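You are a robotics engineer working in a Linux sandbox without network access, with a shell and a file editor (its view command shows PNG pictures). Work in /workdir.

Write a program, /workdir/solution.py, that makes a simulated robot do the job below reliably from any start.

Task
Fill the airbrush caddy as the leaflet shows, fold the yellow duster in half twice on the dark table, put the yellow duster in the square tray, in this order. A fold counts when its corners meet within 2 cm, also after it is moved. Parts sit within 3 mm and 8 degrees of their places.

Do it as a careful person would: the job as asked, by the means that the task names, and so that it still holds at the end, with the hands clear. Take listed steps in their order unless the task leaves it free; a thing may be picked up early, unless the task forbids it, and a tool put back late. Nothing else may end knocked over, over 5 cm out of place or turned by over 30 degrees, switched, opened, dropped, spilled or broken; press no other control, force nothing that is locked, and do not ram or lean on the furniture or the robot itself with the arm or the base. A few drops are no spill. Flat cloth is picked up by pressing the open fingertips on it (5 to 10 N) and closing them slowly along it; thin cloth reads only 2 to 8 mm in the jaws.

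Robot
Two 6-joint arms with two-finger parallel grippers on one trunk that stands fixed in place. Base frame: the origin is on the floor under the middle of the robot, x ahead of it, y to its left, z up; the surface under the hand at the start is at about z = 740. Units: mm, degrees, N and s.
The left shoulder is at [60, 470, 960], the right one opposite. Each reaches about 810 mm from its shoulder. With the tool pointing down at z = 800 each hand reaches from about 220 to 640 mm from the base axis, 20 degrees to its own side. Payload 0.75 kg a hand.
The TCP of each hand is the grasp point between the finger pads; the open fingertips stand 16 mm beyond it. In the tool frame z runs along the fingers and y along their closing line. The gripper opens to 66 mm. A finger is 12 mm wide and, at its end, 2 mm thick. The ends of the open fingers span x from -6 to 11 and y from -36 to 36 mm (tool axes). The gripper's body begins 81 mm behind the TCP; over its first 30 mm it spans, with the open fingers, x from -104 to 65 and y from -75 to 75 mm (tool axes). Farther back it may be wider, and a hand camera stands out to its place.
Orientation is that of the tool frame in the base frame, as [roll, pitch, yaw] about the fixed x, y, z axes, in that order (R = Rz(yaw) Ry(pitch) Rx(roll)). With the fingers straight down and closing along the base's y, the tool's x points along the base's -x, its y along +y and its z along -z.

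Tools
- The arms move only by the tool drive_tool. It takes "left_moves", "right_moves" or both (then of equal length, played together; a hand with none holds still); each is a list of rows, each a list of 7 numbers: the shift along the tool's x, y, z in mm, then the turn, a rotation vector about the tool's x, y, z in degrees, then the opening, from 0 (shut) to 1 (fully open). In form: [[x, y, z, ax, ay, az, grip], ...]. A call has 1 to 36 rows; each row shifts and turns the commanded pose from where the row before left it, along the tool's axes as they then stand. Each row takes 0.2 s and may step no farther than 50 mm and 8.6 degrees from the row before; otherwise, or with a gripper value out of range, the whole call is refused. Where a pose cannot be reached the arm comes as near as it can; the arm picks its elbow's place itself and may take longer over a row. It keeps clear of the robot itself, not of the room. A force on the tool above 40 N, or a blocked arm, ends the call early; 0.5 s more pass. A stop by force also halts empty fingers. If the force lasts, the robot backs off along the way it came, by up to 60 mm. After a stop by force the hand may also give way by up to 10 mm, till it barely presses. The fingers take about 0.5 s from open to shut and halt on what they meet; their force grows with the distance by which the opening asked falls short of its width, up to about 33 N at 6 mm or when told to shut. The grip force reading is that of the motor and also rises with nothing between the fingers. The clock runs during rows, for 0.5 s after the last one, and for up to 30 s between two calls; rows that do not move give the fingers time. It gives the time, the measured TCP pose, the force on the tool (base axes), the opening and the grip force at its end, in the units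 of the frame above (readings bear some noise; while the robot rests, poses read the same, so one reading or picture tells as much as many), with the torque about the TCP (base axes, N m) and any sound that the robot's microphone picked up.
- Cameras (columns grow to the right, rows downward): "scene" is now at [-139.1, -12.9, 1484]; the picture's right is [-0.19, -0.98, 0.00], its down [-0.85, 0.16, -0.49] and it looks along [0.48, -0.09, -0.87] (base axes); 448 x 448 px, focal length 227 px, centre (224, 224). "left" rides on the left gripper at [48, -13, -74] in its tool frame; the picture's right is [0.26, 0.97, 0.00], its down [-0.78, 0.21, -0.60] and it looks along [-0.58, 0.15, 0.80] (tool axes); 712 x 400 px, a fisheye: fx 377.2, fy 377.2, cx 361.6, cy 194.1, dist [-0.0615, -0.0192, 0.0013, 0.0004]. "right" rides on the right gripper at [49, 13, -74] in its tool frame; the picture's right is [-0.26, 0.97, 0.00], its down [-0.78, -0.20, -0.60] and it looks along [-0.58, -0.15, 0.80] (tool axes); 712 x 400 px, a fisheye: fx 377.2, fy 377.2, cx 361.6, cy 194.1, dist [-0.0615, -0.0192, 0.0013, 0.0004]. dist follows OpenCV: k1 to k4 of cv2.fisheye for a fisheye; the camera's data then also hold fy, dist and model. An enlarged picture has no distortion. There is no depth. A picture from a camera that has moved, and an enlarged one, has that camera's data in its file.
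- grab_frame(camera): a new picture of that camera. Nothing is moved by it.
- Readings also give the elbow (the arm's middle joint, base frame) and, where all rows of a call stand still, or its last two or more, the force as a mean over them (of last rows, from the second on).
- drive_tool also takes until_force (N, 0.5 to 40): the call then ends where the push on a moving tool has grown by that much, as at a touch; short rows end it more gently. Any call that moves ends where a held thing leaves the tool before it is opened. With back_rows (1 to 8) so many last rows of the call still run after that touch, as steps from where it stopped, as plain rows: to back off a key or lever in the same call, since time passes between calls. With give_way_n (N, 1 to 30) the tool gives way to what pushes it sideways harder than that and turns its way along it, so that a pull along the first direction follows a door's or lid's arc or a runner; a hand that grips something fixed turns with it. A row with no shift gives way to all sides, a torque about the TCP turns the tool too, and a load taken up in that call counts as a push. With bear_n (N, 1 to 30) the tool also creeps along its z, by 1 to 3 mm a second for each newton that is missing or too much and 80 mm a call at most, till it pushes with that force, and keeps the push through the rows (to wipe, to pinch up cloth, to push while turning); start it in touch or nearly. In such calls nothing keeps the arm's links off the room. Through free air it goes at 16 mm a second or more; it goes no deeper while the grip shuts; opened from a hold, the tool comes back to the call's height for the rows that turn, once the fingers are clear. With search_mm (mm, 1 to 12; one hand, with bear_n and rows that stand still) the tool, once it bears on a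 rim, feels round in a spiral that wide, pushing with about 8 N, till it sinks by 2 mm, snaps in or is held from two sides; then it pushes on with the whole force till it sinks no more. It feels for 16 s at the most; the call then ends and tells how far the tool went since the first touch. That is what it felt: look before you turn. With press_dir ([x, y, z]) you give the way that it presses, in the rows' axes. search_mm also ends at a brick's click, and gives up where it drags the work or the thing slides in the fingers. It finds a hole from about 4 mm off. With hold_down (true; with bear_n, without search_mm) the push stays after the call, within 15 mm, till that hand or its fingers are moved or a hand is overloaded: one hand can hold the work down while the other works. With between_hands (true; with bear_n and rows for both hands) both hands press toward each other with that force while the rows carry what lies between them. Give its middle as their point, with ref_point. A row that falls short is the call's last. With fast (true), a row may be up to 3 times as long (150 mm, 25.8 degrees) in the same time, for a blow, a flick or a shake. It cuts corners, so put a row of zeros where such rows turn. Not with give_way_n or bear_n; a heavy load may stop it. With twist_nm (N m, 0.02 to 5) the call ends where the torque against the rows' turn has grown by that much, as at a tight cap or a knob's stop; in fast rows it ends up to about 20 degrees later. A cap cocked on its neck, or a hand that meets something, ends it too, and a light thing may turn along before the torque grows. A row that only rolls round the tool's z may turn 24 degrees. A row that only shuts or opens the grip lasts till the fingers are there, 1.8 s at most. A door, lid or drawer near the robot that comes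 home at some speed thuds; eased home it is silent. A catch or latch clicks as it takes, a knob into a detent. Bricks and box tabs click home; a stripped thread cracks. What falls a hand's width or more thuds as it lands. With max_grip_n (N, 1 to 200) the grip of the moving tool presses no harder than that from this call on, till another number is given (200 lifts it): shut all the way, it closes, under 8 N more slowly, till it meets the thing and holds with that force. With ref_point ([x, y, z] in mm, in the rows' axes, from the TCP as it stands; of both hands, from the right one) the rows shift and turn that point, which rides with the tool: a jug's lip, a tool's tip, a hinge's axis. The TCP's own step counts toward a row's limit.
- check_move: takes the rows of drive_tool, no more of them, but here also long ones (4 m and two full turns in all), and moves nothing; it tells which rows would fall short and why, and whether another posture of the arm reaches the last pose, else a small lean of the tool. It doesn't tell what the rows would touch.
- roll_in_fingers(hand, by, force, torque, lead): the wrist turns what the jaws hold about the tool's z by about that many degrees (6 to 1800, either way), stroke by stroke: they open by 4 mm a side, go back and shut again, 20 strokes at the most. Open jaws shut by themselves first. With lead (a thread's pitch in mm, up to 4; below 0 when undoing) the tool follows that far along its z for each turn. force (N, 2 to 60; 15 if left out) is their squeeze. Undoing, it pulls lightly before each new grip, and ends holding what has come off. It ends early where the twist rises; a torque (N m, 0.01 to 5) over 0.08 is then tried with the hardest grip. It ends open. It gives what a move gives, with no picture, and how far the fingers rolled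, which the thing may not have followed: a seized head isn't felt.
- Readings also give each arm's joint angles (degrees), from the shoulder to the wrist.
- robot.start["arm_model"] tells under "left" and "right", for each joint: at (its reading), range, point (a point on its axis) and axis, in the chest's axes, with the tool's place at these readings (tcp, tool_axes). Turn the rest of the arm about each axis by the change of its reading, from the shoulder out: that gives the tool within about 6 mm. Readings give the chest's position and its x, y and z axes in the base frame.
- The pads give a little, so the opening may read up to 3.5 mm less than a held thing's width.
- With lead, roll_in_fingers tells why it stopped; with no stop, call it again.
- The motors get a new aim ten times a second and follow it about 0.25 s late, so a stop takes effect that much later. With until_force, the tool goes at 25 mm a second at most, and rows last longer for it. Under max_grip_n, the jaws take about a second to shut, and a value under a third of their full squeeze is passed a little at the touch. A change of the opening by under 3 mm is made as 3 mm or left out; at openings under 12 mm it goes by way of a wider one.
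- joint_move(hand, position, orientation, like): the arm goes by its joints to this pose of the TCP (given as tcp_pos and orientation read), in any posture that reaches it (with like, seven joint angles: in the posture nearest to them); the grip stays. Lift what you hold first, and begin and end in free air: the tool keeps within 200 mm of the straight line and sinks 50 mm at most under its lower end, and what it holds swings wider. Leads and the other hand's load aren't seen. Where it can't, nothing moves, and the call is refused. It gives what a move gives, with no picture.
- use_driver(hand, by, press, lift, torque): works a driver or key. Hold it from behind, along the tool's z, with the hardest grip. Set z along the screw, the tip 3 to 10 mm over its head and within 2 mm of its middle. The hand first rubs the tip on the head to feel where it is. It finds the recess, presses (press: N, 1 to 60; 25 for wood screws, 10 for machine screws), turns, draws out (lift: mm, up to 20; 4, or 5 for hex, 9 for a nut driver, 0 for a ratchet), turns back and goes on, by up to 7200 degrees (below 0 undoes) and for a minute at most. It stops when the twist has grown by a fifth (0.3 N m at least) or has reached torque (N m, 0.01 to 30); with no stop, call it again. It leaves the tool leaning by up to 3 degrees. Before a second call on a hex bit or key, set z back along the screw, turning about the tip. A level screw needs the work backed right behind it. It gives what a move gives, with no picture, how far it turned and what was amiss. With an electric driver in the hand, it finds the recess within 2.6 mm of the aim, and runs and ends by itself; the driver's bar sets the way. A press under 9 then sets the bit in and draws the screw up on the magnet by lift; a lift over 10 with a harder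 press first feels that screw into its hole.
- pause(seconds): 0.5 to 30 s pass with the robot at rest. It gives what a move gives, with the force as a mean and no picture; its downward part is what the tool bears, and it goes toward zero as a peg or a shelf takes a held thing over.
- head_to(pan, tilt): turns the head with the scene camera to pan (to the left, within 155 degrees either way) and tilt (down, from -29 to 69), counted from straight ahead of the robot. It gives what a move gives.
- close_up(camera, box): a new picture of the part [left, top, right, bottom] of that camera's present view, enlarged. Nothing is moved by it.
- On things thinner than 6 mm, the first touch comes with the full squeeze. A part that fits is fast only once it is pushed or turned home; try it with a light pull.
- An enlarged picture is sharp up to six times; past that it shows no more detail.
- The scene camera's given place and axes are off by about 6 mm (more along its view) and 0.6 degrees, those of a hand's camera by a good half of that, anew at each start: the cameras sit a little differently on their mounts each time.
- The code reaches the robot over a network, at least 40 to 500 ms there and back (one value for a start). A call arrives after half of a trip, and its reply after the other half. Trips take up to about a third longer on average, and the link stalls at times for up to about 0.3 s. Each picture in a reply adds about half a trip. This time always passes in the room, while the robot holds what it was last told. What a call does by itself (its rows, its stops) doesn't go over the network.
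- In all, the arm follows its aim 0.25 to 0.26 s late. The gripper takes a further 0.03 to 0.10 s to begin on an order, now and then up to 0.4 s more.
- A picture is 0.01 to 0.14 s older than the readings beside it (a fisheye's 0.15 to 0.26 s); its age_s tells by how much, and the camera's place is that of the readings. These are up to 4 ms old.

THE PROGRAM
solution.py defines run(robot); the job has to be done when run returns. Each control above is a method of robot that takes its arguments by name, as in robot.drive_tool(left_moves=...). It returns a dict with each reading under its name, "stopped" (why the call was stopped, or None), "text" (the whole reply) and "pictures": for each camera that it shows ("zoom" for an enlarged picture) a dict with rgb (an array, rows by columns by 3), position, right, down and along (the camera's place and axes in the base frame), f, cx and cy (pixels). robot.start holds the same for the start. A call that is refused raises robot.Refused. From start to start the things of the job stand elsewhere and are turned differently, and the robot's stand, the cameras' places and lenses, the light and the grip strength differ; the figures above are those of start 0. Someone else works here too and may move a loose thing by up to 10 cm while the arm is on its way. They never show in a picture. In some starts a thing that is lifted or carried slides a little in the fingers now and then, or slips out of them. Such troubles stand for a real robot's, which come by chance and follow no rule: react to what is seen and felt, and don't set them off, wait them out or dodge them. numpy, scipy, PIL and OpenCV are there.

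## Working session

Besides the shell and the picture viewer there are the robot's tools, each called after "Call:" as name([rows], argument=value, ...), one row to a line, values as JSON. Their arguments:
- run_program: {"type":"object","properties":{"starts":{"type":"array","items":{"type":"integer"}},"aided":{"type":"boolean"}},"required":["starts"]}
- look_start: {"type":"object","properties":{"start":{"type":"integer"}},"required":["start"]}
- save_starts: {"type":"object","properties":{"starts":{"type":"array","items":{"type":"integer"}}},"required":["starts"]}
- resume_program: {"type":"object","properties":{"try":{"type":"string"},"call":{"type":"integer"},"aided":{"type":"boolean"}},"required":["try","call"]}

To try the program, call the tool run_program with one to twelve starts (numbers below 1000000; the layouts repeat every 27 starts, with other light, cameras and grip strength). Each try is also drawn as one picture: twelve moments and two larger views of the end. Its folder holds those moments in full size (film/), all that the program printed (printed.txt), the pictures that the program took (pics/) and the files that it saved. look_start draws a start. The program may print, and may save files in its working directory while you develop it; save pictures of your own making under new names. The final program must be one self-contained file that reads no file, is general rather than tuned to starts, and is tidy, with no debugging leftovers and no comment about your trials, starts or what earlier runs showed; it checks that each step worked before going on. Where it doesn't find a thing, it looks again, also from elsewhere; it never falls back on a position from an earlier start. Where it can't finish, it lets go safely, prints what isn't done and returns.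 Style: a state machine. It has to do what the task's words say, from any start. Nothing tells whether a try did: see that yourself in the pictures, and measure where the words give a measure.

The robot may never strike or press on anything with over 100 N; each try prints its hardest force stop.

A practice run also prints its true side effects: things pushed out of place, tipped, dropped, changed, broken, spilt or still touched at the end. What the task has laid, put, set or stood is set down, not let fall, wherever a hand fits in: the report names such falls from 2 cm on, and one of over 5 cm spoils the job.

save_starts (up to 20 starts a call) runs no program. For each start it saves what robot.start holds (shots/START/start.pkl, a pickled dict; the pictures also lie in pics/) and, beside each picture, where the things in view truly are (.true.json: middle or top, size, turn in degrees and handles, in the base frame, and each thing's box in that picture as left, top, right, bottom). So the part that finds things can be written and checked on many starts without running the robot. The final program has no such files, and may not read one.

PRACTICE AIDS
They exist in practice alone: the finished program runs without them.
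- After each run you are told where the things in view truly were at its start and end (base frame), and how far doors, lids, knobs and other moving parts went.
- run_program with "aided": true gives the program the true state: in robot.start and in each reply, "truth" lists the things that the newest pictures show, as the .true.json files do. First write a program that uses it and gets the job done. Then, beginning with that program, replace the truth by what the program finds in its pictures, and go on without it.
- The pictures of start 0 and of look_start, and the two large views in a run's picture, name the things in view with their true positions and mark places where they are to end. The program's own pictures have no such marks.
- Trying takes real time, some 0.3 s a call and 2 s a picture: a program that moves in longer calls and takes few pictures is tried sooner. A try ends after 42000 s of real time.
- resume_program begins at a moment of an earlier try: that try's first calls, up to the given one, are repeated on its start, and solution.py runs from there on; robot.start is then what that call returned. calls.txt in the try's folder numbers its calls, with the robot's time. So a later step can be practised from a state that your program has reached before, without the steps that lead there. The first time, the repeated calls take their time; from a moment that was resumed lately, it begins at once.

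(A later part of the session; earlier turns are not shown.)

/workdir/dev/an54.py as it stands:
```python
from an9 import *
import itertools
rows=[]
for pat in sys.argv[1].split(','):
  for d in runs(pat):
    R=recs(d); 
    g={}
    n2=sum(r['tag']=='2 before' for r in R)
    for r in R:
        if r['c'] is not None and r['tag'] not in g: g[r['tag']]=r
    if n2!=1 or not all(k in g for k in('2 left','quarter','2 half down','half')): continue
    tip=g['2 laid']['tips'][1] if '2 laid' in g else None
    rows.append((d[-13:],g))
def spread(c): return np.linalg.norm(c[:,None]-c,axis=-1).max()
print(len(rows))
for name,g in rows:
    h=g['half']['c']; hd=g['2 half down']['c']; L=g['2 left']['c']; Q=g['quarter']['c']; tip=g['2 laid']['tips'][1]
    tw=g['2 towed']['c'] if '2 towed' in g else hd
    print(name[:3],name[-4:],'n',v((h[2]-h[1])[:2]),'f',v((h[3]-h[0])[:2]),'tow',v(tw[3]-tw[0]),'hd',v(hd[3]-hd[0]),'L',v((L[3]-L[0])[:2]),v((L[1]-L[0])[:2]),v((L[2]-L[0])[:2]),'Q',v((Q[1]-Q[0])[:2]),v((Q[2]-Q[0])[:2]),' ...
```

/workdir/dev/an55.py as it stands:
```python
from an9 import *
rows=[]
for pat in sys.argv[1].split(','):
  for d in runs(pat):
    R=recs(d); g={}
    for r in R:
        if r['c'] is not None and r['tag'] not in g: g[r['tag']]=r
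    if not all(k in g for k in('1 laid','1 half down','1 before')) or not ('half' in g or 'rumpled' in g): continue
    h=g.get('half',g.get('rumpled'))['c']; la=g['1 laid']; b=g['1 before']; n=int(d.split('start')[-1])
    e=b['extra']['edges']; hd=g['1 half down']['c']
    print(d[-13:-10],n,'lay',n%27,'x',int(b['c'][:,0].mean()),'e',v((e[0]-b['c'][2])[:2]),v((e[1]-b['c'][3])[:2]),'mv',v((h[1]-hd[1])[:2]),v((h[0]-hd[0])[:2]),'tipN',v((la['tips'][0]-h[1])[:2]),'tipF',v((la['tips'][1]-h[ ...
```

Call:
run_program(starts=[8156,8186,8216,8246,8280,8308,8337,8369,8375,8399,8443,8459], aided=true)

```text
start 8156: the program ran to its end; ended at 536 s after 219 calls; force stops 0; side effects: none; picture: runs/049_start8156/film.png
truly, at the start (base frame, mm): airbrush middle [367.0, 230.0, 756.0], turned -90.0 degrees; red paint bottle middle [319.0, 181.0, 771.0], turned 84.0 degrees; yellow paint bottle middle [432.0, 212.0, 781.0], turned 35.0 degrees; blue paint bottle middle [471.0, 9.0, 772.0], turned -12.0 degrees; green paint bottle middle [334.0, 402.0, 771.0], turned -67.0 degrees; cleaner bottle middle [559.0, 452.0, 755.0], turned 0.0 degrees; large colour cup middle [427.0, -1.0, 756.0], turned 179.0 degrees; small colour cup middle [387.0, 380.0, 763.0], turned -174.0 degrees; moisture trap middle [491.0, 156.0, 772.0], turned 22.0 degrees; brass hose coupler middle [478.0, 200.0, 765.0], turned 162.0 degrees; nozzle pot middle [383.0, 59.0, 750.0], turned -178.0 degrees; needle oil bottle middle [319.0, 356.0, 761.0], turned 18.0 degrees; yellow duster middle [472.0, -74.0, 741.0], its own corners [[605.0, -210.0, 741.0], [609.0, 50.0, 741.0], [346.0, 57.0, 741.0], [342.0, -203.0, 741.0]], 100% lying open; dark table top [550.0, -50.0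, 740.0], turned -90.0 degrees; square tray top [471.0, -345.0, 744.0], turned 90.0 degrees; airbrush project board middle [511.0, 240.0, 745.0], turned -90.0 degrees
truly, at the end (base frame, mm): airbrush middle [367.0, 230.0, 756.0], turned -90.0 degrees; red paint bottle middle [319.0, 181.0, 771.0], turned 84.0 degrees; yellow paint bottle middle [432.0, 212.0, 781.0], turned 35.0 degrees; blue paint bottle middle [652.0, 188.0, 790.0], turned -22.0 degrees; green paint bottle middle [334.0, 402.0, 771.0], turned -67.0 degrees; cleaner bottle middle [559.0, 452.0, 755.0], turned 0.0 degrees; large colour cup middle [606.0, 337.0, 774.0], turned -159.0 degrees; small colour cup middle [387.0, 380.0, 763.0], turned -174.0 degrees; moisture trap middle [491.0, 156.0, 772.0], turned 22.0 degrees; brass hose coupler middle [478.0, 200.0, 765.0], turned 162.0 degrees; nozzle pot middle [429.0, 120.0, 764.0], turned -65.0 degrees; needle oil bottle middle [319.0, 356.0, 761.0], turned 18.0 degrees; yellow duster middle [475.0, -350.0, 750.0], its own corners [[401.0, -297.0, 745.0], [404.0, -302.0, 747.0], [406.0, -304.0, 749.0], [408.0, -309.0, 745.0]], 24% lying open; dark table top [550.0, -50.0, 740.0], turned -90.0 degrees; square tray top [471.0, -345.0, 744.0], turned 90.0 degrees; square tray middle [471.0, -345.0, 751.0], turned -90.0 degrees
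Not done: the airbrush is not in the caddy; the moisture trap is not in the caddy; the small colour cup is not in the caddy; the large colour cup is not in the caddy; the needle oil bottle is not in the caddy; the nozzle pot is not in the caddy; the brass hose coupler is not in the caddy; the cleaner bottle is not in the caddy; the green paint bottle is not in the caddy; the blue paint bottle is not in the caddy; the yellow paint bottle is not in the caddy; the red paint bottle is not in the caddy

start 8186: the program ran to its end; ended at 430 s after 191 calls; force stops 0; side effects: none; picture: runs/049_start8186/film.png
truly, at the start (base frame, mm): airbrush middle [417.0, 280.0, 756.0], turned -90.0 degrees; red paint bottle middle [481.0, 232.0, 781.0], turned -90.0 degrees; yellow paint bottle middle [514.0, 471.0, 752.0], turned 0.0 degrees; blue paint bottle middle [514.0, 158.0, 781.0], turned -157.0 degrees; green paint bottle middle [533.0, 372.0, 781.0], turned -19.0 degrees; cleaner bottle middle [528.0, 244.0, 784.0], turned -23.0 degrees; large colour cup middle [417.0, 156.0, 765.0], turned 58.0 degrees; moisture trap middle [519.0, -6.0, 763.0], turned -55.0 degrees; brass hose coupler middle [418.0, 435.0, 765.0], turned 90.0 degrees; nozzle pot middle [366.0, 432.0, 754.0], turned 104.0 degrees; needle oil bottle middle [353.0, 299.0, 761.0], turned 44.0 degrees; yellow duster middle [522.0, -23.0, 741.0], its own corners [[655.0, -160.0, 741.0], [659.0, 101.0, 741.0], [396.0, 108.0, 741.0], [392.0, -153.0, 741.0]], 100% lying open; dark table top [599.0, 0.0, 740.0], turned -90.0 degrees; square tray top [521.0, -295.0, 744.0], turned 90.0 degrees; square tray middle [521.0, -295.0, 751.0], turned -90.0 degrees; caddy leaflet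 middle [730.0, -145.0, 885.0], turned -91.0 degrees
truly, at the end (base frame, mm): airbrush middle [417.0, 280.0, 756.0], turned -90.0 degrees; red paint bottle middle [481.0, 232.0, 781.0], turned -90.0 degrees; yellow paint bottle middle [514.0, 471.0, 752.0], turned 0.0 degrees; blue paint bottle middle [514.0, 158.0, 781.0], turned -157.0 degrees; green paint bottle middle [533.0, 372.0, 781.0], turned -19.0 degrees; cleaner bottle middle [528.0, 244.0, 784.0], turned -23.0 degrees; large colour cup middle [417.0, 156.0, 765.0], turned 58.0 degrees; brass hose coupler middle [418.0, 435.0, 765.0], turned 90.0 degrees; nozzle pot middle [366.0, 432.0, 754.0], turned 104.0 degrees; needle oil bottle middle [353.0, 299.0, 761.0], turned 44.0 degrees; yellow duster middle [526.0, -293.0, 750.0], its own corners [[468.0, -221.0, 747.0], [474.0, -227.0, 748.0], [476.0, -231.0, 751.0], [471.0, -228.0, 745.0]], 25% lying open; dark table top [599.0, 0.0, 740.0], turned -90.0 degrees; square tray top [521.0, -295.0, 744.0], turned 90.0 degrees; square tray middle [521.0, -295.0, 751.0], turned -90.0 degrees
Not done: the airbrush is not in the caddy; the moisture trap is not in the caddy; the small colour cup is not in the caddy; the large colour cup is not in the caddy; the needle oil bottle is not in the caddy; the nozzle pot is not in the caddy; the brass hose coupler is not in the caddy; the cleaner bottle is not in the caddy; the green paint bottle is not in the caddy; the blue paint bottle is not in the caddy; the yellow paint bottle is not in the caddy; the red paint bottle is not in the caddy

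start 8216: the program ran to its end; ended at 546 s after 205 calls; force stops 0; side effects: none; picture: runs/049_start8216/film.png
truly, at the start (base frame, mm): airbrush middle [375.0, 286.0, 749.0], turned -106.0 degrees; red paint bottle middle [473.0, 459.0, 781.0], turned 117.0 degrees; yellow paint bottle middle [490.0, 392.0, 781.0], turned 104.0 degrees; blue paint bottle middle [367.0, 432.0, 771.0], turned -125.0 degrees; green paint bottle middle [496.0, 218.0, 781.0], turned 61.0 degrees; cleaner bottle middle [451.0, 127.0, 775.0], turned -111.0 degrees; large colour cup middle [609.0, 507.0, 759.0], turned 78.0 degrees; small colour cup middle [548.0, 417.0, 763.0], turned -55.0 degrees; brass hose coupler middle [413.0, 400.0, 765.0], turned 34.0 degrees; needle oil bottle middle [395.0, 485.0, 771.0], turned -95.0 degrees; yellow duster middle [522.0, 26.0, 741.0], its own corners [[655.0, -110.0, 741.0], [659.0, 150.0, 741.0], [396.0, 157.0, 741.0], [392.0, -103.0, 741.0]], 100% lying open; dark table top [600.0, 50.0, 740.0], turned -90.0 degrees; square tray top [521.0, -245.0, 744.0], turned 90.0 degrees; square tray middle [521.0, -245.0, 751.0], turned -90.0 degrees; airbrush project board middle [561.0, 340.0, 745.0], turned -90.0 degrees; caddy leaflet middle [748.0, -87.0, 885.0], turned -90.0 degrees
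truly, at the end (base frame, mm): airbrush middle [375.0, 286.0, 749.0], turned -106.0 degrees; red paint bottle middle [473.0, 459.0, 781.0], turned 117.0 degrees; yellow paint bottle middle [490.0, 392.0, 781.0], turned 104.0 degrees; blue paint bottle middle [367.0, 432.0, 771.0], turned -125.0 degrees; green paint bottle middle [496.0, 218.0, 781.0], turned 61.0 degrees; cleaner bottle middle [702.0, 434.0, 793.0], turned -52.0 degrees; large colour cup middle [609.0, 507.0, 759.0], turned 78.0 degrees; small colour cup middle [548.0, 417.0, 763.0], turned -55.0 degrees; brass hose coupler middle [413.0, 400.0, 765.0], turned 34.0 degrees; needle oil bottle middle [395.0, 485.0, 771.0], turned -95.0 degrees; yellow duster middle [522.0, -241.0, 751.0], its own corners [[457.0, -171.0, 745.0], [463.0, -183.0, 749.0], [475.0, -180.0, 749.0], [459.0, -185.0, 745.0]], 26% lying open; dark table top [600.0, 50.0, 740.0], turned -90.0 degrees; square tray top [521.0, -245.0, 744.0], turned 90.0 degrees; airbrush project board middle [561.0, 340.0, 745.0], turned -90.0 degrees
Not done: the airbrush is not in the caddy; the moisture trap is not in the caddy; the small colour cup is not in the caddy; the large colour cup is not in the caddy; the needle oil bottle is not in the caddy; the nozzle pot is not in the caddy; the brass hose coupler is not in the caddy; the cleaner bottle is not in the caddy; the green paint bottle is not in the caddy; the blue paint bottle is not in the caddy; the yellow paint bottle is not in the caddy; the red paint bottle is not in the caddy

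start 8246: the program ran to its end; ended at 466 s after 213 calls; force stops 0; side effects: none; picture: runs/049_start8246/film.png
truly, at the start (base frame, mm): airbrush middle [417.0, 280.0, 756.0], turned -90.0 degrees; red paint bottle middle [481.0, 341.0, 781.0], turned -172.0 degrees; yellow paint bottle middle [540.0, 427.0, 781.0], turned -89.0 degrees; blue paint bottle middle [514.0, 163.0, 781.0], turned -106.0 degrees; green paint bottle middle [473.0, 277.0, 781.0], turned 43.0 degrees; cleaner bottle middle [402.0, 422.0, 784.0], turned -4.0 degrees; large colour cup middle [415.0, 141.0, 765.0], turned 93.0 degrees; small colour cup middle [359.0, 381.0, 748.0], turned -90.0 degrees; moisture trap middle [545.0, 377.0, 772.0], turned 58.0 degrees; brass hose coupler middle [589.0, 28.0, 756.0], turned -141.0 degrees; nozzle pot middle [364.0, 314.0, 754.0], turned 160.0 degrees; needle oil bottle middle [553.0, 79.0, 762.0], turned -44.0 degrees; yellow duster middle [522.0, -24.0, 741.0], its own corners [[655.0, -160.0, 741.0], [659.0, 100.0, 741.0], [396.0, 107.0, 741.0], [392.0, -153.0, 741.0]], 100% lying open; dark table top [600.0, 0.0, 740.0], turned -90.0 degrees; square tray top [521.0, -295.0, 744.0], turned 90.0 degrees; square tray middle [521.0, -295.0, 751.0], turned -90.0 degrees
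truly, at the end (base frame, mm): airbrush middle [417.0, 280.0, 756.0], turned -90.0 degrees; red paint bottle middle [481.0, 341.0, 781.0], turned -172.0 degrees; yellow paint bottle middle [540.0, 427.0, 781.0], turned -89.0 degrees; blue paint bottle middle [514.0, 163.0, 781.0], turned -106.0 degrees; green paint bottle middle [473.0, 277.0, 781.0], turned 43.0 degrees; cleaner bottle middle [402.0, 422.0, 784.0], turned -4.0 degrees; large colour cup middle [656.0, 387.0, 774.0], turned 123.0 degrees; small colour cup middle [359.0, 381.0, 748.0], turned -90.0 degrees; moisture trap middle [545.0, 377.0, 772.0], turned 58.0 degrees; brass hose coupler middle [656.0, 265.0, 774.0], turned -117.0 degrees; nozzle pot middle [364.0, 314.0, 754.0], turned 160.0 degrees; needle oil bottle middle [656.0, 187.0, 780.0], turned -45.0 degrees; yellow duster middle [530.0, -297.0, 750.0], its own corners [[463.0, -234.0, 745.0], [464.0, -235.0, 747.0], [481.0, -235.0, 749.0], [470.0, -248.0, 745.0]], 25% lying open; dark table top [600.0, 0.0, 740.0], turned -90.0 degrees; square tray top [521.0, -295.0, 744.0], turned 90.0 degrees; square tray middle [521.0, -295.0, 751.0], turned -90.0 degrees
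Not done: the airbrush is not in the caddy; the moisture trap is not in the caddy; the small colour cup is not in the caddy; the large colour cup is not in the caddy; the needle oil bottle is not in the caddy; the nozzle pot is not in the caddy; the brass hose coupler is not in the caddy; the cleaner bottle is not in the caddy; the green paint bottle is not in the caddy; the blue paint bottle is not in the caddy; the yellow paint bottle is not in the caddy; the red paint bottle is not in the caddy

start 8280: the program ran to its end; ended at 464 s after 195 calls; force stops 0; side effects: none; picture: runs/049_start8280/film.png
truly, at the start (base frame, mm): airbrush middle [317.0, 330.0, 756.0], turned -90.0 degrees; red paint bottle middle [480.0, 43.0, 772.0], turned -36.0 degrees; yellow paint bottle middle [273.0, 446.0, 771.0], turned -77.0 degrees; blue paint bottle middle [278.0, 490.0, 771.0], turned 6.0 degrees; green paint bottle middle [381.0, 398.0, 781.0], turned -90.0 degrees; cleaner bottle middle [395.0, 286.0, 784.0], turned 175.0 degrees; large colour cup middle [421.0, 218.0, 765.0], turned -87.0 degrees; moisture trap middle [450.0, 417.0, 772.0], turned -36.0 degrees; brass hose coupler middle [301.0, 208.0, 765.0], turned 42.0 degrees; needle oil bottle middle [323.0, 489.0, 771.0], turned -45.0 degrees; yellow duster middle [422.0, 26.0, 741.0], its own corners [[555.0, -110.0, 741.0], [559.0, 150.0, 741.0], [296.0, 157.0, 741.0], [292.0, -103.0, 741.0]], 100% lying open; dark table top [500.0, 50.0, 740.0], turned -90.0 degrees; square tray top [421.0, -245.0, 744.0], turned 90.0 degrees; caddy leaflet middle [648.0, -99.0, 885.0], turned -89.0 degrees; square tray middle [421.0, -245.0, 751.0], turned -90.0 degrees; airbrush project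 board middle [461.0, 340.0, 745.0], turned -90.0 degrees
truly, at the end (base frame, mm): airbrush middle [317.0, 330.0, 756.0], turned -90.0 degrees; red paint bottle middle [602.0, 382.0, 790.0], turned -6.0 degrees; yellow paint bottle middle [273.0, 446.0, 771.0], turned -77.0 degrees; blue paint bottle middle [278.0, 490.0, 771.0], turned 6.0 degrees; green paint bottle middle [381.0, 398.0, 781.0], turned -90.0 degrees; cleaner bottle middle [395.0, 286.0, 784.0], turned 175.0 degrees; large colour cup middle [421.0, 218.0, 765.0], turned -87.0 degrees; moisture trap middle [450.0, 417.0, 772.0], turned -36.0 degrees; brass hose coupler middle [301.0, 208.0, 765.0], turned 42.0 degrees; needle oil bottle middle [323.0, 489.0, 771.0], turned -45.0 degrees; yellow duster middle [421.0, -247.0, 750.0], its own corners [[357.0, -182.0, 745.0], [357.0, -179.0, 747.0], [365.0, -182.0, 749.0], [363.0, -195.0, 745.0]], 26% lying open; dark table top [500.0, 50.0, 740.0], turned -90.0 degrees; square tray top [421.0, -245.0, 744.0], turned 90.0 degrees; airbrush project board middle [461.0, 340.0, 745.0], turned -90.0 degrees; airbrush caddy middle [552.0, 340.0, 760.0], turned -90.0 degrees; square tray middle [421.0, -245.0, 751.0], turned -90.0 degrees
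Not done: the airbrush is not in the caddy; the moisture trap is not in the caddy; the small colour cup is not in the caddy; the large colour cup is not in the caddy; the needle oil bottle is not in the caddy; the nozzle pot is not in the caddy; the brass hose coupler is not in the caddy; the cleaner bottle is not in the caddy; the green paint bottle is not in the caddy; the blue paint bottle is not in the caddy; the yellow paint bottle is not in the caddy; the red paint bottle is not in the caddy

start 8308: the program ran to its end; ended at 436 s after 181 calls; force stops 0; side effects: none; picture: runs/049_start8308/film.png
truly, at the start (base frame, mm): airbrush middle [417.0, 180.0, 756.0], turned -90.0 degrees; red paint bottle middle [465.0, 139.0, 781.0], turned 94.0 degrees; yellow paint bottle middle [445.0, 298.0, 781.0], turned 5.0 degrees; blue paint bottle middle [528.0, 315.0, 781.0], turned -70.0 degrees; green paint bottle middle [413.0, 371.0, 752.0], turned -1.0 degrees; cleaner bottle middle [535.0, 138.0, 784.0], turned -141.0 degrees; large colour cup middle [410.0, 56.0, 765.0], turned 92.0 degrees; small colour cup middle [509.0, 227.0, 763.0], turned 170.0 degrees; moisture trap middle [584.0, -71.0, 763.0], turned -74.0 degrees; brass hose coupler middle [524.0, 59.0, 765.0], turned -93.0 degrees; nozzle pot middle [516.0, -22.0, 755.0], turned 132.0 degrees; yellow duster middle [522.0, -124.0, 741.0], its own corners [[655.0, -260.0, 741.0], [659.0, 0.0, 741.0], [396.0, 7.0, 741.0], [392.0, -253.0, 741.0]], 100% lying open; dark table top [600.0, -100.0, 740.0], turned -90.0 degrees; square tray top [521.0, -395.0, 744.0], turned 90.0 degrees; square tray middle [521.0, -395.0, 751.0], turned -90.0 degrees; airbrush project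 board middle [561.0, 190.0, 745.0], turned -90.0 degrees
truly, at the end (base frame, mm): airbrush middle [417.0, 180.0, 756.0], turned -90.0 degrees; red paint bottle middle [465.0, 139.0, 781.0], turned 94.0 degrees; yellow paint bottle middle [445.0, 298.0, 781.0], turned 5.0 degrees; blue paint bottle middle [528.0, 315.0, 781.0], turned -70.0 degrees; green paint bottle middle [413.0, 371.0, 752.0], turned -1.0 degrees; cleaner bottle middle [535.0, 138.0, 784.0], turned -141.0 degrees; large colour cup middle [410.0, 56.0, 765.0], turned 92.0 degrees; small colour cup middle [509.0, 227.0, 763.0], turned 170.0 degrees; moisture trap middle [479.0, 89.0, 772.0], turned -84.0 degrees; brass hose coupler middle [524.0, 59.0, 765.0], turned -93.0 degrees; nozzle pot middle [656.0, 128.0, 773.0], turned 81.0 degrees; needle oil bottle middle [553.0, 356.0, 761.0], turned -17.0 degrees; yellow duster middle [524.0, -404.0, 751.0], its own corners [[449.0, -356.0, 746.0], [454.0, -344.0, 745.0], [465.0, -344.0, 747.0], [462.0, -358.0, 745.0]], 26% lying open; dark table top [600.0, -100.0, 740.0], turned -90.0 degrees; square tray top [521.0, -395.0, 744.0], turned 90.0 degrees; square tray middle [521.0, -395.0, 751.0], turned -90.0 degrees
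Not done: the airbrush is not in the caddy; the moisture trap is not in the caddy; the small colour cup is not in the caddy; the large colour cup is not in the caddy; the needle oil bottle is not in the caddy; the nozzle pot is not in the caddy; the brass hose coupler is not in the caddy; the cleaner bottle is not in the caddy; the green paint bottle is not in the caddy; the blue paint bottle is not in the caddy; the yellow paint bottle is not in the caddy; the red paint bottle is not in the caddy

start 8337: the program ran to its end; ended at 421 s after 167 calls; force stops 0; side effects: none; picture: runs/049_start8337/film.png
truly, at the start (base frame, mm): airbrush middle [334.0, 358.0, 751.0], turned 14.0 degrees; red paint bottle middle [292.0, 48.0, 781.0], turned -133.0 degrees; yellow paint bottle middle [380.0, 257.0, 781.0], turned -73.0 degrees; blue paint bottle middle [314.0, 147.0, 781.0], turned 77.0 degrees; green paint bottle middle [492.0, 371.0, 752.0], turned 0.0 degrees; cleaner bottle middle [399.0, 126.0, 784.0], turned 5.0 degrees; large colour cup middle [505.0, -98.0, 756.0], turned -148.0 degrees; small colour cup middle [389.0, 190.0, 763.0], turned -154.0 degrees; moisture trap middle [454.0, 240.0, 772.0], turned 170.0 degrees; brass hose coupler middle [433.0, 330.0, 765.0], turned 128.0 degrees; nozzle pot middle [329.0, 234.0, 764.0], turned 174.0 degrees; needle oil bottle middle [453.0, 84.0, 771.0], turned -76.0 degrees; yellow duster middle [422.0, -124.0, 741.0], its own corners [[555.0, -260.0, 741.0], [559.0, 0.0, 741.0], [296.0, 7.0, 741.0], [292.0, -253.0, 741.0]], 100% lying open; dark table top [500.0, -100.0, 740.0], turned -90.0 degrees; square tray top [421.0, -395.0, 744.0], turned 90.0 degrees; airbrush project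 board middle [461.0, 190.0, 745.0], turned -90.0 degrees
truly, at the end (base frame, mm): airbrush middle [334.0, 358.0, 751.0], turned 14.0 degrees; red paint bottle middle [292.0, 48.0, 781.0], turned -133.0 degrees; yellow paint bottle middle [380.0, 257.0, 781.0], turned -73.0 degrees; blue paint bottle middle [314.0, 147.0, 781.0], turned 77.0 degrees; green paint bottle middle [492.0, 371.0, 752.0], turned 0.0 degrees; cleaner bottle middle [399.0, 126.0, 784.0], turned 5.0 degrees; large colour cup middle [555.0, 288.0, 774.0], turned -18.0 degrees; small colour cup middle [389.0, 190.0, 763.0], turned -154.0 degrees; moisture trap middle [454.0, 240.0, 772.0], turned 170.0 degrees; brass hose coupler middle [433.0, 330.0, 765.0], turned 128.0 degrees; nozzle pot middle [329.0, 234.0, 764.0], turned 174.0 degrees; needle oil bottle middle [453.0, 84.0, 771.0], turned -76.0 degrees; yellow duster middle [424.0, -402.0, 749.0], its own corners [[361.0, -334.0, 745.0], [365.0, -335.0, 748.0], [380.0, -338.0, 749.0], [363.0, -347.0, 745.0]], 26% lying open; dark table top [500.0, -100.0, 740.0], turned -90.0 degrees; square tray top [421.0, -395.0, 744.0], turned 90.0 degrees; square tray middle [421.0, -395.0, 751.0], turned -90.0 degrees
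Not done: the airbrush is not in the caddy; the moisture trap is not in the caddy; the small colour cup is not in the caddy; the large colour cup is not in the caddy; the needle oil bottle is not in the caddy; the nozzle pot is not in the caddy; the brass hose coupler is not in the caddy; the cleaner bottle is not in the caddy; the green paint bottle is not in the caddy; the blue paint bottle is not in the caddy; the yellow paint bottle is not in the caddy; the red paint bottle is not in the caddy

start 8369: the program ran to its end; ended at 447 s after 177 calls; force stops 0; side effects: none; picture: runs/049_start8369/film.png
truly, at the start (base frame, mm): airbrush middle [417.0, 230.0, 756.0], turned -90.0 degrees; red paint bottle middle [573.0, 12.0, 772.0], turned -130.0 degrees; yellow paint bottle middle [621.0, 388.0, 781.0], turned 115.0 degrees; blue paint bottle middle [528.0, 238.0, 781.0], turned 51.0 degrees; green paint bottle middle [486.0, 429.0, 752.0], turned 178.0 degrees; cleaner bottle middle [415.0, 341.0, 784.0], turned 108.0 degrees; large colour cup middle [582.0, 94.0, 765.0], turned -2.0 degrees; small colour cup middle [360.0, 271.0, 753.0], turned -69.0 degrees; moisture trap middle [548.0, 283.0, 772.0], turned 30.0 degrees; brass hose coupler middle [491.0, 186.0, 765.0], turned -95.0 degrees; nozzle pot middle [519.0, 327.0, 764.0], turned 64.0 degrees; needle oil bottle middle [421.0, 118.0, 771.0], turned 38.0 degrees; yellow duster middle [534.0, -97.0, 741.0], its own corners [[667.0, -233.0, 741.0], [671.0, 27.0, 741.0], [408.0, 35.0, 741.0], [404.0, -225.0, 741.0]], 100% lying open; dark table top [600.0, -50.0, 740.0], turned -90.0 degrees; square tray top [521.0, -345.0, 744.0], turned 90.0 degrees
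truly, at the end (base frame, mm): airbrush middle [417.0, 230.0, 756.0], turned -90.0 degrees; red paint bottle middle [702.0, 283.0, 790.0], turned -49.0 degrees; yellow paint bottle middle [621.0, 388.0, 781.0], turned 115.0 degrees; blue paint bottle middle [528.0, 238.0, 781.0], turned 51.0 degrees; green paint bottle middle [486.0, 429.0, 752.0], turned 178.0 degrees; cleaner bottle middle [415.0, 341.0, 784.0], turned 108.0 degrees; large colour cup middle [582.0, 94.0, 765.0], turned -2.0 degrees; small colour cup middle [360.0, 271.0, 753.0], turned -69.0 degrees; moisture trap middle [548.0, 283.0, 772.0], turned 30.0 degrees; brass hose coupler middle [491.0, 186.0, 765.0], turned -95.0 degrees; nozzle pot middle [519.0, 327.0, 764.0], turned 64.0 degrees; needle oil bottle middle [421.0, 118.0, 771.0], turned 38.0 degrees; yellow duster middle [524.0, -346.0, 751.0], its own corners [[460.0, -280.0, 745.0], [467.0, -281.0, 747.0], [477.0, -284.0, 749.0], [462.0, -294.0, 745.0]], 26% lying open; dark table top [600.0, -50.0, 740.0], turned -90.0 degrees; square tray top [521.0, -345.0, 744.0], turned 90.0 degrees; square tray middle [521.0, -345.0, 751.0], turned -90.0 degrees
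Not done: the airbrush is not in the caddy; the moisture trap is not in the caddy; the small colour cup is not in the caddy; the large colour cup is not in the caddy; the needle oil bottle is not in the caddy; the nozzle pot is not in the caddy; the brass hose coupler is not in the caddy; the cleaner bottle is not in the caddy; the green paint bottle is not in the caddy; the blue paint bottle is not in the caddy; the yellow paint bottle is not in the caddy; the red paint bottle is not in the caddy

start 8375: the program ran to its end; ended at 446 s after 197 calls; force stops 0; side effects: none; picture: runs/049_start8375/film.png
truly, at the start (base frame, mm): airbrush middle [417.0, 280.0, 756.0], turned -90.0 degrees; red paint bottle middle [481.0, 232.0, 781.0], turned -90.0 degrees; yellow paint bottle middle [514.0, 471.0, 752.0], turned 0.0 degrees; blue paint bottle middle [514.0, 158.0, 781.0], turned -157.0 degrees; green paint bottle middle [533.0, 372.0, 781.0], turned -19.0 degrees; cleaner bottle middle [528.0, 244.0, 784.0], turned -23.0 degrees; large colour cup middle [417.0, 156.0, 765.0], turned 58.0 degrees; small colour cup middle [508.0, 62.0, 754.0], turned 93.0 degrees; moisture trap middle [519.0, -6.0, 763.0], turned -55.0 degrees; brass hose coupler middle [418.0, 435.0, 765.0], turned 90.0 degrees; nozzle pot middle [366.0, 432.0, 754.0], turned 104.0 degrees; needle oil bottle middle [354.0, 298.0, 761.0], turned 44.0 degrees; yellow duster middle [522.0, -24.0, 741.0], its own corners [[655.0, -160.0, 741.0], [659.0, 100.0, 741.0], [396.0, 107.0, 741.0], [392.0, -153.0, 741.0]], 100% lying open; dark table top [600.0, 0.0, 740.0], turned -90.0 degrees; square tray top [521.0, -295.0, 744.0], turned 90.0 degrees; airbrush project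 board middle [561.0, 290.0, 745.0], turned -90.0 degrees
truly, at the end (base frame, mm): airbrush middle [417.0, 280.0, 756.0], turned -90.0 degrees; red paint bottle middle [481.0, 232.0, 781.0], turned -90.0 degrees; yellow paint bottle middle [514.0, 471.0, 752.0], turned 0.0 degrees; blue paint bottle middle [514.0, 158.0, 781.0], turned -157.0 degrees; green paint bottle middle [533.0, 372.0, 781.0], turned -19.0 degrees; cleaner bottle middle [528.0, 244.0, 784.0], turned -23.0 degrees; large colour cup middle [417.0, 156.0, 765.0], turned 58.0 degrees; brass hose coupler middle [418.0, 435.0, 765.0], turned 90.0 degrees; nozzle pot middle [366.0, 432.0, 754.0], turned 104.0 degrees; needle oil bottle middle [354.0, 298.0, 761.0], turned 44.0 degrees; yellow duster middle [528.0, -305.0, 750.0], its own corners [[462.0, -242.0, 745.0], [465.0, -240.0, 746.0], [472.0, -239.0, 747.0], [468.0, -254.0, 745.0]], 25% lying open; dark table top [600.0, 0.0, 740.0], turned -90.0 degrees; square tray top [521.0, -295.0, 744.0], turned 90.0 degrees; square tray middle [521.0, -295.0, 751.0], turned -90.0 degrees
Not done: the airbrush is not in the caddy; the moisture trap is not in the caddy; the small colour cup is not in the caddy; the large colour cup is not in the caddy; the needle oil bottle is not in the caddy; the nozzle pot is not in the caddy; the brass hose coupler is not in the caddy; the cleaner bottle is not in the caddy; the green paint bottle is not in the caddy; the blue paint bottle is not in the caddy; the yellow paint bottle is not in the caddy; the red paint bottle is not in the caddy

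start 8399: the program ran to its end; ended at 482 s after 204 calls; force stops 0; side effects: none; picture: runs/049_start8399/film.png
truly, at the start (base frame, mm): airbrush middle [367.0, 230.0, 756.0], turned -90.0 degrees; red paint bottle middle [319.0, 181.0, 771.0], turned 84.0 degrees; yellow paint bottle middle [432.0, 212.0, 781.0], turned 35.0 degrees; blue paint bottle middle [471.0, 9.0, 772.0], turned -12.0 degrees; green paint bottle middle [334.0, 402.0, 771.0], turned -67.0 degrees; cleaner bottle middle [559.0, 452.0, 755.0], turned 0.0 degrees; large colour cup middle [427.0, -1.0, 756.0], turned 179.0 degrees; small colour cup middle [387.0, 380.0, 763.0], turned -174.0 degrees; moisture trap middle [491.0, 156.0, 772.0], turned 22.0 degrees; brass hose coupler middle [478.0, 200.0, 765.0], turned 162.0 degrees; nozzle pot middle [383.0, 60.0, 750.0], turned -178.0 degrees; needle oil bottle middle [319.0, 356.0, 761.0], turned 18.0 degrees; yellow duster middle [472.0, -73.0, 741.0], its own corners [[605.0, -210.0, 741.0], [609.0, 51.0, 741.0], [346.0, 57.0, 741.0], [342.0, -203.0, 741.0]], 100% lying open; dark table top [550.0, -50.0, 740.0], turned -90.0 degrees; square tray top [471.0, -345.0, 744.0], turned 90.0 degrees; airbrush project board middle [511.0, 240.0, 745.0], turned -90.0 degrees
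truly, at the end (base frame, mm): airbrush middle [367.0, 230.0, 756.0], turned -90.0 degrees; red paint bottle middle [319.0, 181.0, 771.0], turned 84.0 degrees; yellow paint bottle middle [432.0, 212.0, 781.0], turned 35.0 degrees; blue paint bottle middle [652.0, 189.0, 790.0], turned -21.0 degrees; green paint bottle middle [334.0, 402.0, 771.0], turned -67.0 degrees; cleaner bottle middle [559.0, 452.0, 755.0], turned 0.0 degrees; large colour cup middle [606.0, 338.0, 774.0], turned -160.0 degrees; small colour cup middle [387.0, 380.0, 763.0], turned -174.0 degrees; moisture trap middle [491.0, 156.0, 772.0], turned 22.0 degrees; brass hose coupler middle [478.0, 200.0, 765.0], turned 162.0 degrees; nozzle pot middle [431.0, 121.0, 764.0], turned -73.0 degrees; needle oil bottle middle [319.0, 356.0, 761.0], turned 18.0 degrees; yellow duster middle [478.0, -344.0, 750.0], its own corners [[411.0, -280.0, 745.0], [415.0, -279.0, 747.0], [422.0, -281.0, 748.0], [414.0, -294.0, 745.0]], 26% lying open; dark table top [550.0, -50.0, 740.0], turned -90.0 degrees; square tray top [471.0, -345.0, 744.0], turned 90.0 degrees; square tray middle [471.0, -345.0, 751.0], turned -90.0 degrees
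Not done: the airbrush is not in the caddy; the moisture trap is not in the caddy; the small colour cup is not in the caddy; the large colour cup is not in the caddy; the needle oil bottle is not in the caddy; the nozzle pot is not in the caddy; the brass hose coupler is not in the caddy; the cleaner bottle is not in the caddy; the green paint bottle is not in the caddy; the blue paint bottle is not in the caddy; the yellow paint bottle is not in the caddy; the red paint bottle is not in the caddy

start 8443: the program ran to its end; ended at 539 s after 247 calls; force stops 0; side effects: none; picture: runs/049_start8443/film.png
truly, at the start (base frame, mm): airbrush middle [417.0, 180.0, 756.0], turned -90.0 degrees; red paint bottle middle [465.0, 139.0, 781.0], turned 94.0 degrees; yellow paint bottle middle [445.0, 298.0, 781.0], turned 5.0 degrees; blue paint bottle middle [528.0, 315.0, 781.0], turned -70.0 degrees; green paint bottle middle [413.0, 371.0, 752.0], turned -1.0 degrees; cleaner bottle middle [535.0, 138.0, 784.0], turned -141.0 degrees; large colour cup middle [410.0, 56.0, 765.0], turned 92.0 degrees; small colour cup middle [509.0, 227.0, 763.0], turned 170.0 degrees; moisture trap middle [584.0, -71.0, 763.0], turned -74.0 degrees; brass hose coupler middle [524.0, 59.0, 765.0], turned -93.0 degrees; nozzle pot middle [516.0, -22.0, 755.0], turned 132.0 degrees; yellow duster middle [522.0, -124.0, 741.0], its own corners [[655.0, -260.0, 741.0], [659.0, 0.0, 741.0], [396.0, 7.0, 741.0], [392.0, -253.0, 741.0]], 100% lying open; dark table top [600.0, -100.0, 740.0], turned -90.0 degrees; square tray top [521.0, -395.0, 744.0], turned 90.0 degrees; airbrush project board middle [561.0, 190.0, 745.0], turned -90.0 degrees; airbrush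 caddy middle [652.0, 190.0, 760.0], turned -90.0 degrees
truly, at the end (base frame, mm): airbrush middle [418.0, 180.0, 756.0], turned -90.0 degrees; red paint bottle middle [465.0, 139.0, 781.0], turned 94.0 degrees; yellow paint bottle middle [445.0, 298.0, 781.0], turned 5.0 degrees; blue paint bottle middle [528.0, 315.0, 781.0], turned -70.0 degrees; green paint bottle middle [413.0, 371.0, 752.0], turned -1.0 degrees; cleaner bottle middle [535.0, 138.0, 784.0], turned -141.0 degrees; large colour cup middle [410.0, 56.0, 765.0], turned 92.0 degrees; small colour cup middle [509.0, 227.0, 763.0], turned 170.0 degrees; moisture trap middle [478.0, 89.0, 772.0], turned -84.0 degrees; brass hose coupler middle [524.0, 59.0, 765.0], turned -93.0 degrees; yellow duster middle [524.0, -398.0, 750.0], its own corners [[458.0, -335.0, 745.0], [463.0, -333.0, 747.0], [469.0, -334.0, 748.0], [462.0, -349.0, 745.0]], 26% lying open; dark table top [600.0, -100.0, 740.0], turned -90.0 degrees; square tray top [521.0, -395.0, 744.0], turned 90.0 degrees; square tray middle [521.0, -395.0, 751.0], turned -90.0 degrees
Not done: the airbrush is not in the caddy; the moisture trap is not in the caddy; the small colour cup is not in the caddy; the large colour cup is not in the caddy; the needle oil bottle is not in the caddy; the nozzle pot is not in the caddy; the brass hose coupler is not in the caddy; the cleaner bottle is not in the caddy; the green paint bottle is not in the caddy; the blue paint bottle is not in the caddy; the yellow paint bottle is not in the caddy; the red paint bottle is not in the caddy

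start 8459: the program ran to its end; ended at 480 s after 223 calls; force stops 0; side effects: none; picture: runs/049_start8459/film.png
truly, at the start (base frame, mm): airbrush middle [375.0, 287.0, 749.0], turned -106.0 degrees; red paint bottle middle [473.0, 459.0, 781.0], turned 117.0 degrees; yellow paint bottle middle [490.0, 392.0, 781.0], turned 104.0 degrees; blue paint bottle middle [367.0, 432.0, 771.0], turned -125.0 degrees; green paint bottle middle [496.0, 218.0, 781.0], turned 61.0 degrees; cleaner bottle middle [451.0, 128.0, 775.0], turned -111.0 degrees; large colour cup middle [608.0, 507.0, 759.0], turned 78.0 degrees; small colour cup middle [548.0, 417.0, 763.0], turned -55.0 degrees; moisture trap middle [571.0, 116.0, 763.0], turned 170.0 degrees; brass hose coupler middle [413.0, 400.0, 765.0], turned 34.0 degrees; nozzle pot middle [562.0, 165.0, 755.0], turned 131.0 degrees; needle oil bottle middle [395.0, 485.0, 771.0], turned -95.0 degrees; yellow duster middle [522.0, 27.0, 741.0], its own corners [[655.0, -110.0, 741.0], [659.0, 151.0, 741.0], [396.0, 158.0, 741.0], [392.0, -103.0, 741.0]], 100% lying open; dark table top [599.0, 50.0, 740.0], turned -90.0 degrees; square tray top [521.0, -245.0, 744.0], turned 90.0 degrees; square tray middle [521.0, -245.0, 751.0], turned -90.0 degrees
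truly, at the end (base frame, mm): airbrush middle [375.0, 287.0, 749.0], turned -106.0 degrees; red paint bottle middle [473.0, 459.0, 781.0], turned 117.0 degrees; yellow paint bottle middle [490.0, 392.0, 781.0], turned 104.0 degrees; blue paint bottle middle [367.0, 432.0, 771.0], turned -125.0 degrees; green paint bottle middle [496.0, 218.0, 781.0], turned 61.0 degrees; cleaner bottle middle [701.0, 434.0, 793.0], turned -54.0 degrees; large colour cup middle [608.0, 507.0, 759.0], turned 78.0 degrees; small colour cup middle [548.0, 417.0, 763.0], turned -55.0 degrees; moisture trap middle [655.0, 356.0, 781.0], turned -156.0 degrees; brass hose coupler middle [413.0, 400.0, 765.0], turned 34.0 degrees; nozzle pot middle [655.0, 279.0, 773.0], turned 122.0 degrees; needle oil bottle middle [395.0, 485.0, 771.0], turned -95.0 degrees; yellow duster middle [528.0, -253.0, 751.0], its own corners [[460.0, -190.0, 746.0], [465.0, -194.0, 748.0], [470.0, -197.0, 750.0], [470.0, -193.0, 745.0]], 24% lying open; dark table top [599.0, 50.0, 740.0], turned -90.0 degrees; square tray top [521.0, -245.0, 744.0], turned 90.0 degrees; airbrush project board middle [561.0, 340.0, 745.0], turned -90.0 degrees
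Not done: the airbrush is not in the caddy; the moisture trap is not in the caddy; the small colour cup is not in the caddy; the large colour cup is not in the caddy; the needle oil bottle is not in the caddy; the nozzle pot is not in the caddy; the brass hose coupler is not in the caddy; the cleaner bottle is not in the caddy; the green paint bottle is not in the caddy; the blue paint bottle is not in the caddy; the yellow paint bottle is not in the caddy; the red paint bottle is not in the caddy
```

```bash
cd /workdir/dev; python an20.py 049 ""; grep -H "NOT SEEN\|TROUBLE\|VARIANT" ../runs/049_*/notes.txt | cut -c18-150; python an54.py 049; python an55.py 049
```

```text
== 8156
    half n(7,7) f(-4,15) | e(1,61) | L (15,5)(9,3)(8,5) ALL 16 | Q (15,5)(5,2)(6,1) ALL 16 | tip(82,73) j3.7 | S (12,7)(5,3)(7,5) ALL 14
== 8186
    half n(9,9) f(-4,18) | e(1,59) | L (13,4)(2,7)(5,7) ALL 14 | Q (13,3)(3,10)(8,5) ALL 13 | tip(109,54) j7.1 | S (7,3)(6,6)(10,8) ALL 13
== 8216
    half n(10,8) f(-4,17) | e(1,57) | L (14,1)(4,4)(6,20) ALL 21 | Q (14,1)(4,2)(3,9) ALL 14 | tip(110,64) j2.9 | S (14,2)(12,6)(9,18) ALL 21
== 8246
    half n(9,9) f(-2,21) | e(2,58) | L (15,1)(-2,8)(2,22) ALL 25 | Q (14,1)(-2,5)(3,20) ALL 22 | tip(99,61) j3.4 | S (14,7)(1,1)(1,18) ALL 18
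== 8280
    half n(9,8) f(-4,18) | e(-0,55) | L (14,4)(-6,5)(0,9) ALL 20 | Q (13,5)(-6,1)(-3,6) ALL 19 | tip(100,66) j3.1 | S (13,6)(-3,-0)(-0,8) ALL 17
== 8308
    half n(8,11) f(-7,15) | e(1,63) | L (7,9)(-11,7)(-4,12) ALL 18 | Q (7,9)(-12,7)(-9,13) ALL 19 | tip(76,71) j3.5 | S (2,13)(-12,5)(-12,16) ALL 20
== 8337
    half n(10,5) f(-3,13) | e(3,59) | L (15,2)(-6,7)(-1,20) ALL 24 | Q (15,1)(-6,4)(0,15) ALL 21 | tip(98,60) j2.9 | S (13,2)(1,4)(4,19) ALL 20
== 8369
    half n(8,9) f(-4,16) | e(1,57) | L (14,1)(0,10)(5,22) ALL 23 | Q (14,2)(0,8)(5,13) ALL 15 | tip(101,64) j3.3 | S (14,2)(1,7)(4,17) ALL 18
== 8375
    half n(9,8) f(-4,15) | e(2,59) | L (13,2)(-3,4)(-1,10) ALL 16 | Q (13,2)(-3,0)(-2,6) ALL 16 | tip(92,59) j3.2 | S (12,6)(-2,3)(-3,10) ALL 16
== 8399
    half n(8,10) f(-5,16) | e(1,57) | L (15,0)(0,16)(7,10) ALL 22 | Q (16,0)(-1,4)(2,8) ALL 17 | tip(98,61) j3.2 | S (14,3)(-1,4)(1,11) ALL 16
== 8443
    half n(8,6) f(-6,12) | e(3,58) | L (13,2)(-4,6)(-1,20) ALL 23 | Q (13,1)(-3,3)(-2,7) ALL 16 | tip(98,65) j3.1 | S (14,4)(-2,5)(-1,11) ALL 17
== 8459
    half n(11,7) f(-4,17) | e(-0,58) | L (15,1)(3,7)(8,10) ALL 15 | Q (15,1)(4,3)(8,5) ALL 15 | tip(95,62) j3.9 | S (3,10)(4,5)(7,10) ALL 13
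8156/notes.txt:[0 0s] VARIANT 0 3.5
8186/notes.txt:[0 0s] VARIANT 5 2
8216/notes.txt:[0 0s] VARIANT 0 3.5
8246/notes.txt:[0 0s] VARIANT 5 2
8280/notes.txt:[0 0s] VARIANT 0 3.5
8308/notes.txt:[0 0s] VARIANT 5 2
8337/notes.txt:[0 0s] VARIANT 0 3.5
8369/notes.txt:[0 0s] VARIANT 5 2
8375/notes.txt:[0 0s] VARIANT 0 3.5
8399/notes.txt:[0 0s] VARIANT 5 2
8443/notes.txt:[0 0s] VARIANT 0 3.5
8443/notes.txt:[111 232s] TROUBLE fill the nozzle pot does not go into its place
8459/notes.txt:[0 0s] VARIANT 5 2
12
049 8156 n (7,7) f (-4,15) tow (14,5,0) hd (14,5,0) L (15,5) (9,3) (8,5) Q (5,2) (6,1) tip (39,59) 16 16 14
049 8186 n (9,9) f (-4,18) tow (13,3,0) hd (12,3,0) L (13,4) (2,7) (5,7) Q (3,10) (8,5) tip (43,53) 14 13 13
049 8216 n (10,8) f (-4,17) tow (14,3,0) hd (14,3,0) L (14,1) (4,4) (6,20) Q (4,2) (3,9) tip (41,54) 21 14 21
049 8246 n (9,9) f (-2,21) tow (15,4,0) hd (14,4,0) L (15,1) (-2,8) (2,22) Q (-2,5) (3,20) tip (43,55) 25 22 18
049 8280 n (9,8) f (-4,18) tow (13,6,-1) hd (13,6,0) L (14,4) (-6,5) (0,9) Q (-6,1) (-3,6) tip (48,49) 20 19 17
049 8308 n (8,11) f (-7,15) tow (5,11,-1) hd (6,10,-1) L (7,9) (-11,7) (-4,12) Q (-12,7) (-9,13) tip (41,58) 18 19 20
049 8337 n (10,5) f (-3,13) tow (13,4,0) hd (13,4,0) L (15,2) (-6,7) (-1,20) Q (-6,4) (0,15) tip (42,55) 24 21 20
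049 8369 n (8,9) f (-4,16) tow (14,4,0) hd (14,3,0) L (14,1) (0,10) (5,22) Q (0,8) (5,13) tip (43,53) 23 15 18
049 8375 n (9,8) f (-4,15) tow (12,5,-1) hd (12,5,0) L (13,2) (-3,4) (-1,10) Q (-3,0) (-2,6) tip (43,56) 16 16 16
049 8399 n (8,10) f (-5,16) tow (14,1,1) hd (15,1,1) L (15,0) (0,16) (7,10) Q (-1,4) (2,8) tip (41,55) 22 17 16
049 8443 n (8,6) f (-6,12) tow (12,4,0) hd (12,4,0) L (13,2) (-4,6) (-1,20) Q (-3,3) (-2,7) tip (42,55) 23 16 17
049 8459 n (11,7) f (-4,17) tow (15,3,0) hd (15,3,0) L (15,1) (3,7) (8,10) Q (4,3) (8,5) tip (44,54) 15 15 13
049 8156 lay 2 x 480 e (1,-45) (1,49) mv (3,6) (2,-11) tipN (50,47) tipF (-47,42) skew -8 att (28,-12,8,0) n (7,7) f (-4,15)
049 8186 lay 5 x 529 e (3,-45) (1,47) mv (0,3) (1,-3) tipN (49,50) tipF (-45,42) skew 3 att (24,-20,16,4) n (9,9) f (-4,18)
049 8216 lay 8 x 518 e (2,-44) (1,44) mv (1,4) (1,-6) tipN (47,50) tipF (-42,40) skew -2 att (28,-4,24,12) n (10,8) f (-4,17)
049 8246 lay 11 x 522 e (1,-45) (1,46) mv (1,5) (1,-7) tipN (51,45) tipF (-46,45) skew -7 att (28,-16,16,4) n (9,9) f (-2,21)
049 8280 lay 18 x 416 e (1,-44) (1,42) mv (1,4) (1,-5) tipN (46,48) tipF (-42,37) skew 2 att (16,0,12,4) n (9,8) f (-4,18)
049 8308 lay 19 x 531 e (2,-43) (-0,51) mv (1,4) (1,-4) tipN (50,55) tipF (-49,44) skew -1 att (28,-20,16,4) n (8,11) f (-7,15)
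049 8337 lay 21 x 428 e (3,-43) (0,47) mv (0,1) (0,-2) tipN (50,53) tipF (-41,41) skew -4 att (20,-8,4,0) n (10,5) f (-3,13)
049 8369 lay 26 x 531 e (2,-46) (2,45) mv (2,4) (1,-6) tipN (50,46) tipF (-47,41) skew -4 att (28,-24,12,4) n (8,9) f (-4,16)
049 8375 lay 5 x 520 e (3,-44) (2,46) mv (1,6) (1,-6) tipN (48,48) tipF (-43,40) skew -2 att (28,-16,20,4) n (9,8) f (-4,15)
049 8399 lay 2 x 475 e (2,-45) (1,46) mv (0,1) (0,-1) tipN (50,50) tipF (-45,38) skew 0 att (24,-12,8,0) n (8,10) f (-5,16)
049 8443 lay 19 x 528 e (1,-45) (3,46) mv (2,6) (2,-10) tipN (50,45) tipF (-45,39) skew -13 att (28,-20,16,4) n (8,6) f (-6,12)
049 8459 lay 8 x 529 e (3,-45) (1,46) mv (1,2) (0,-1) tipN (49,52) tipF (-44,41) skew 3 att (28,-4,20,12) n (11,7) f (-4,17)
```

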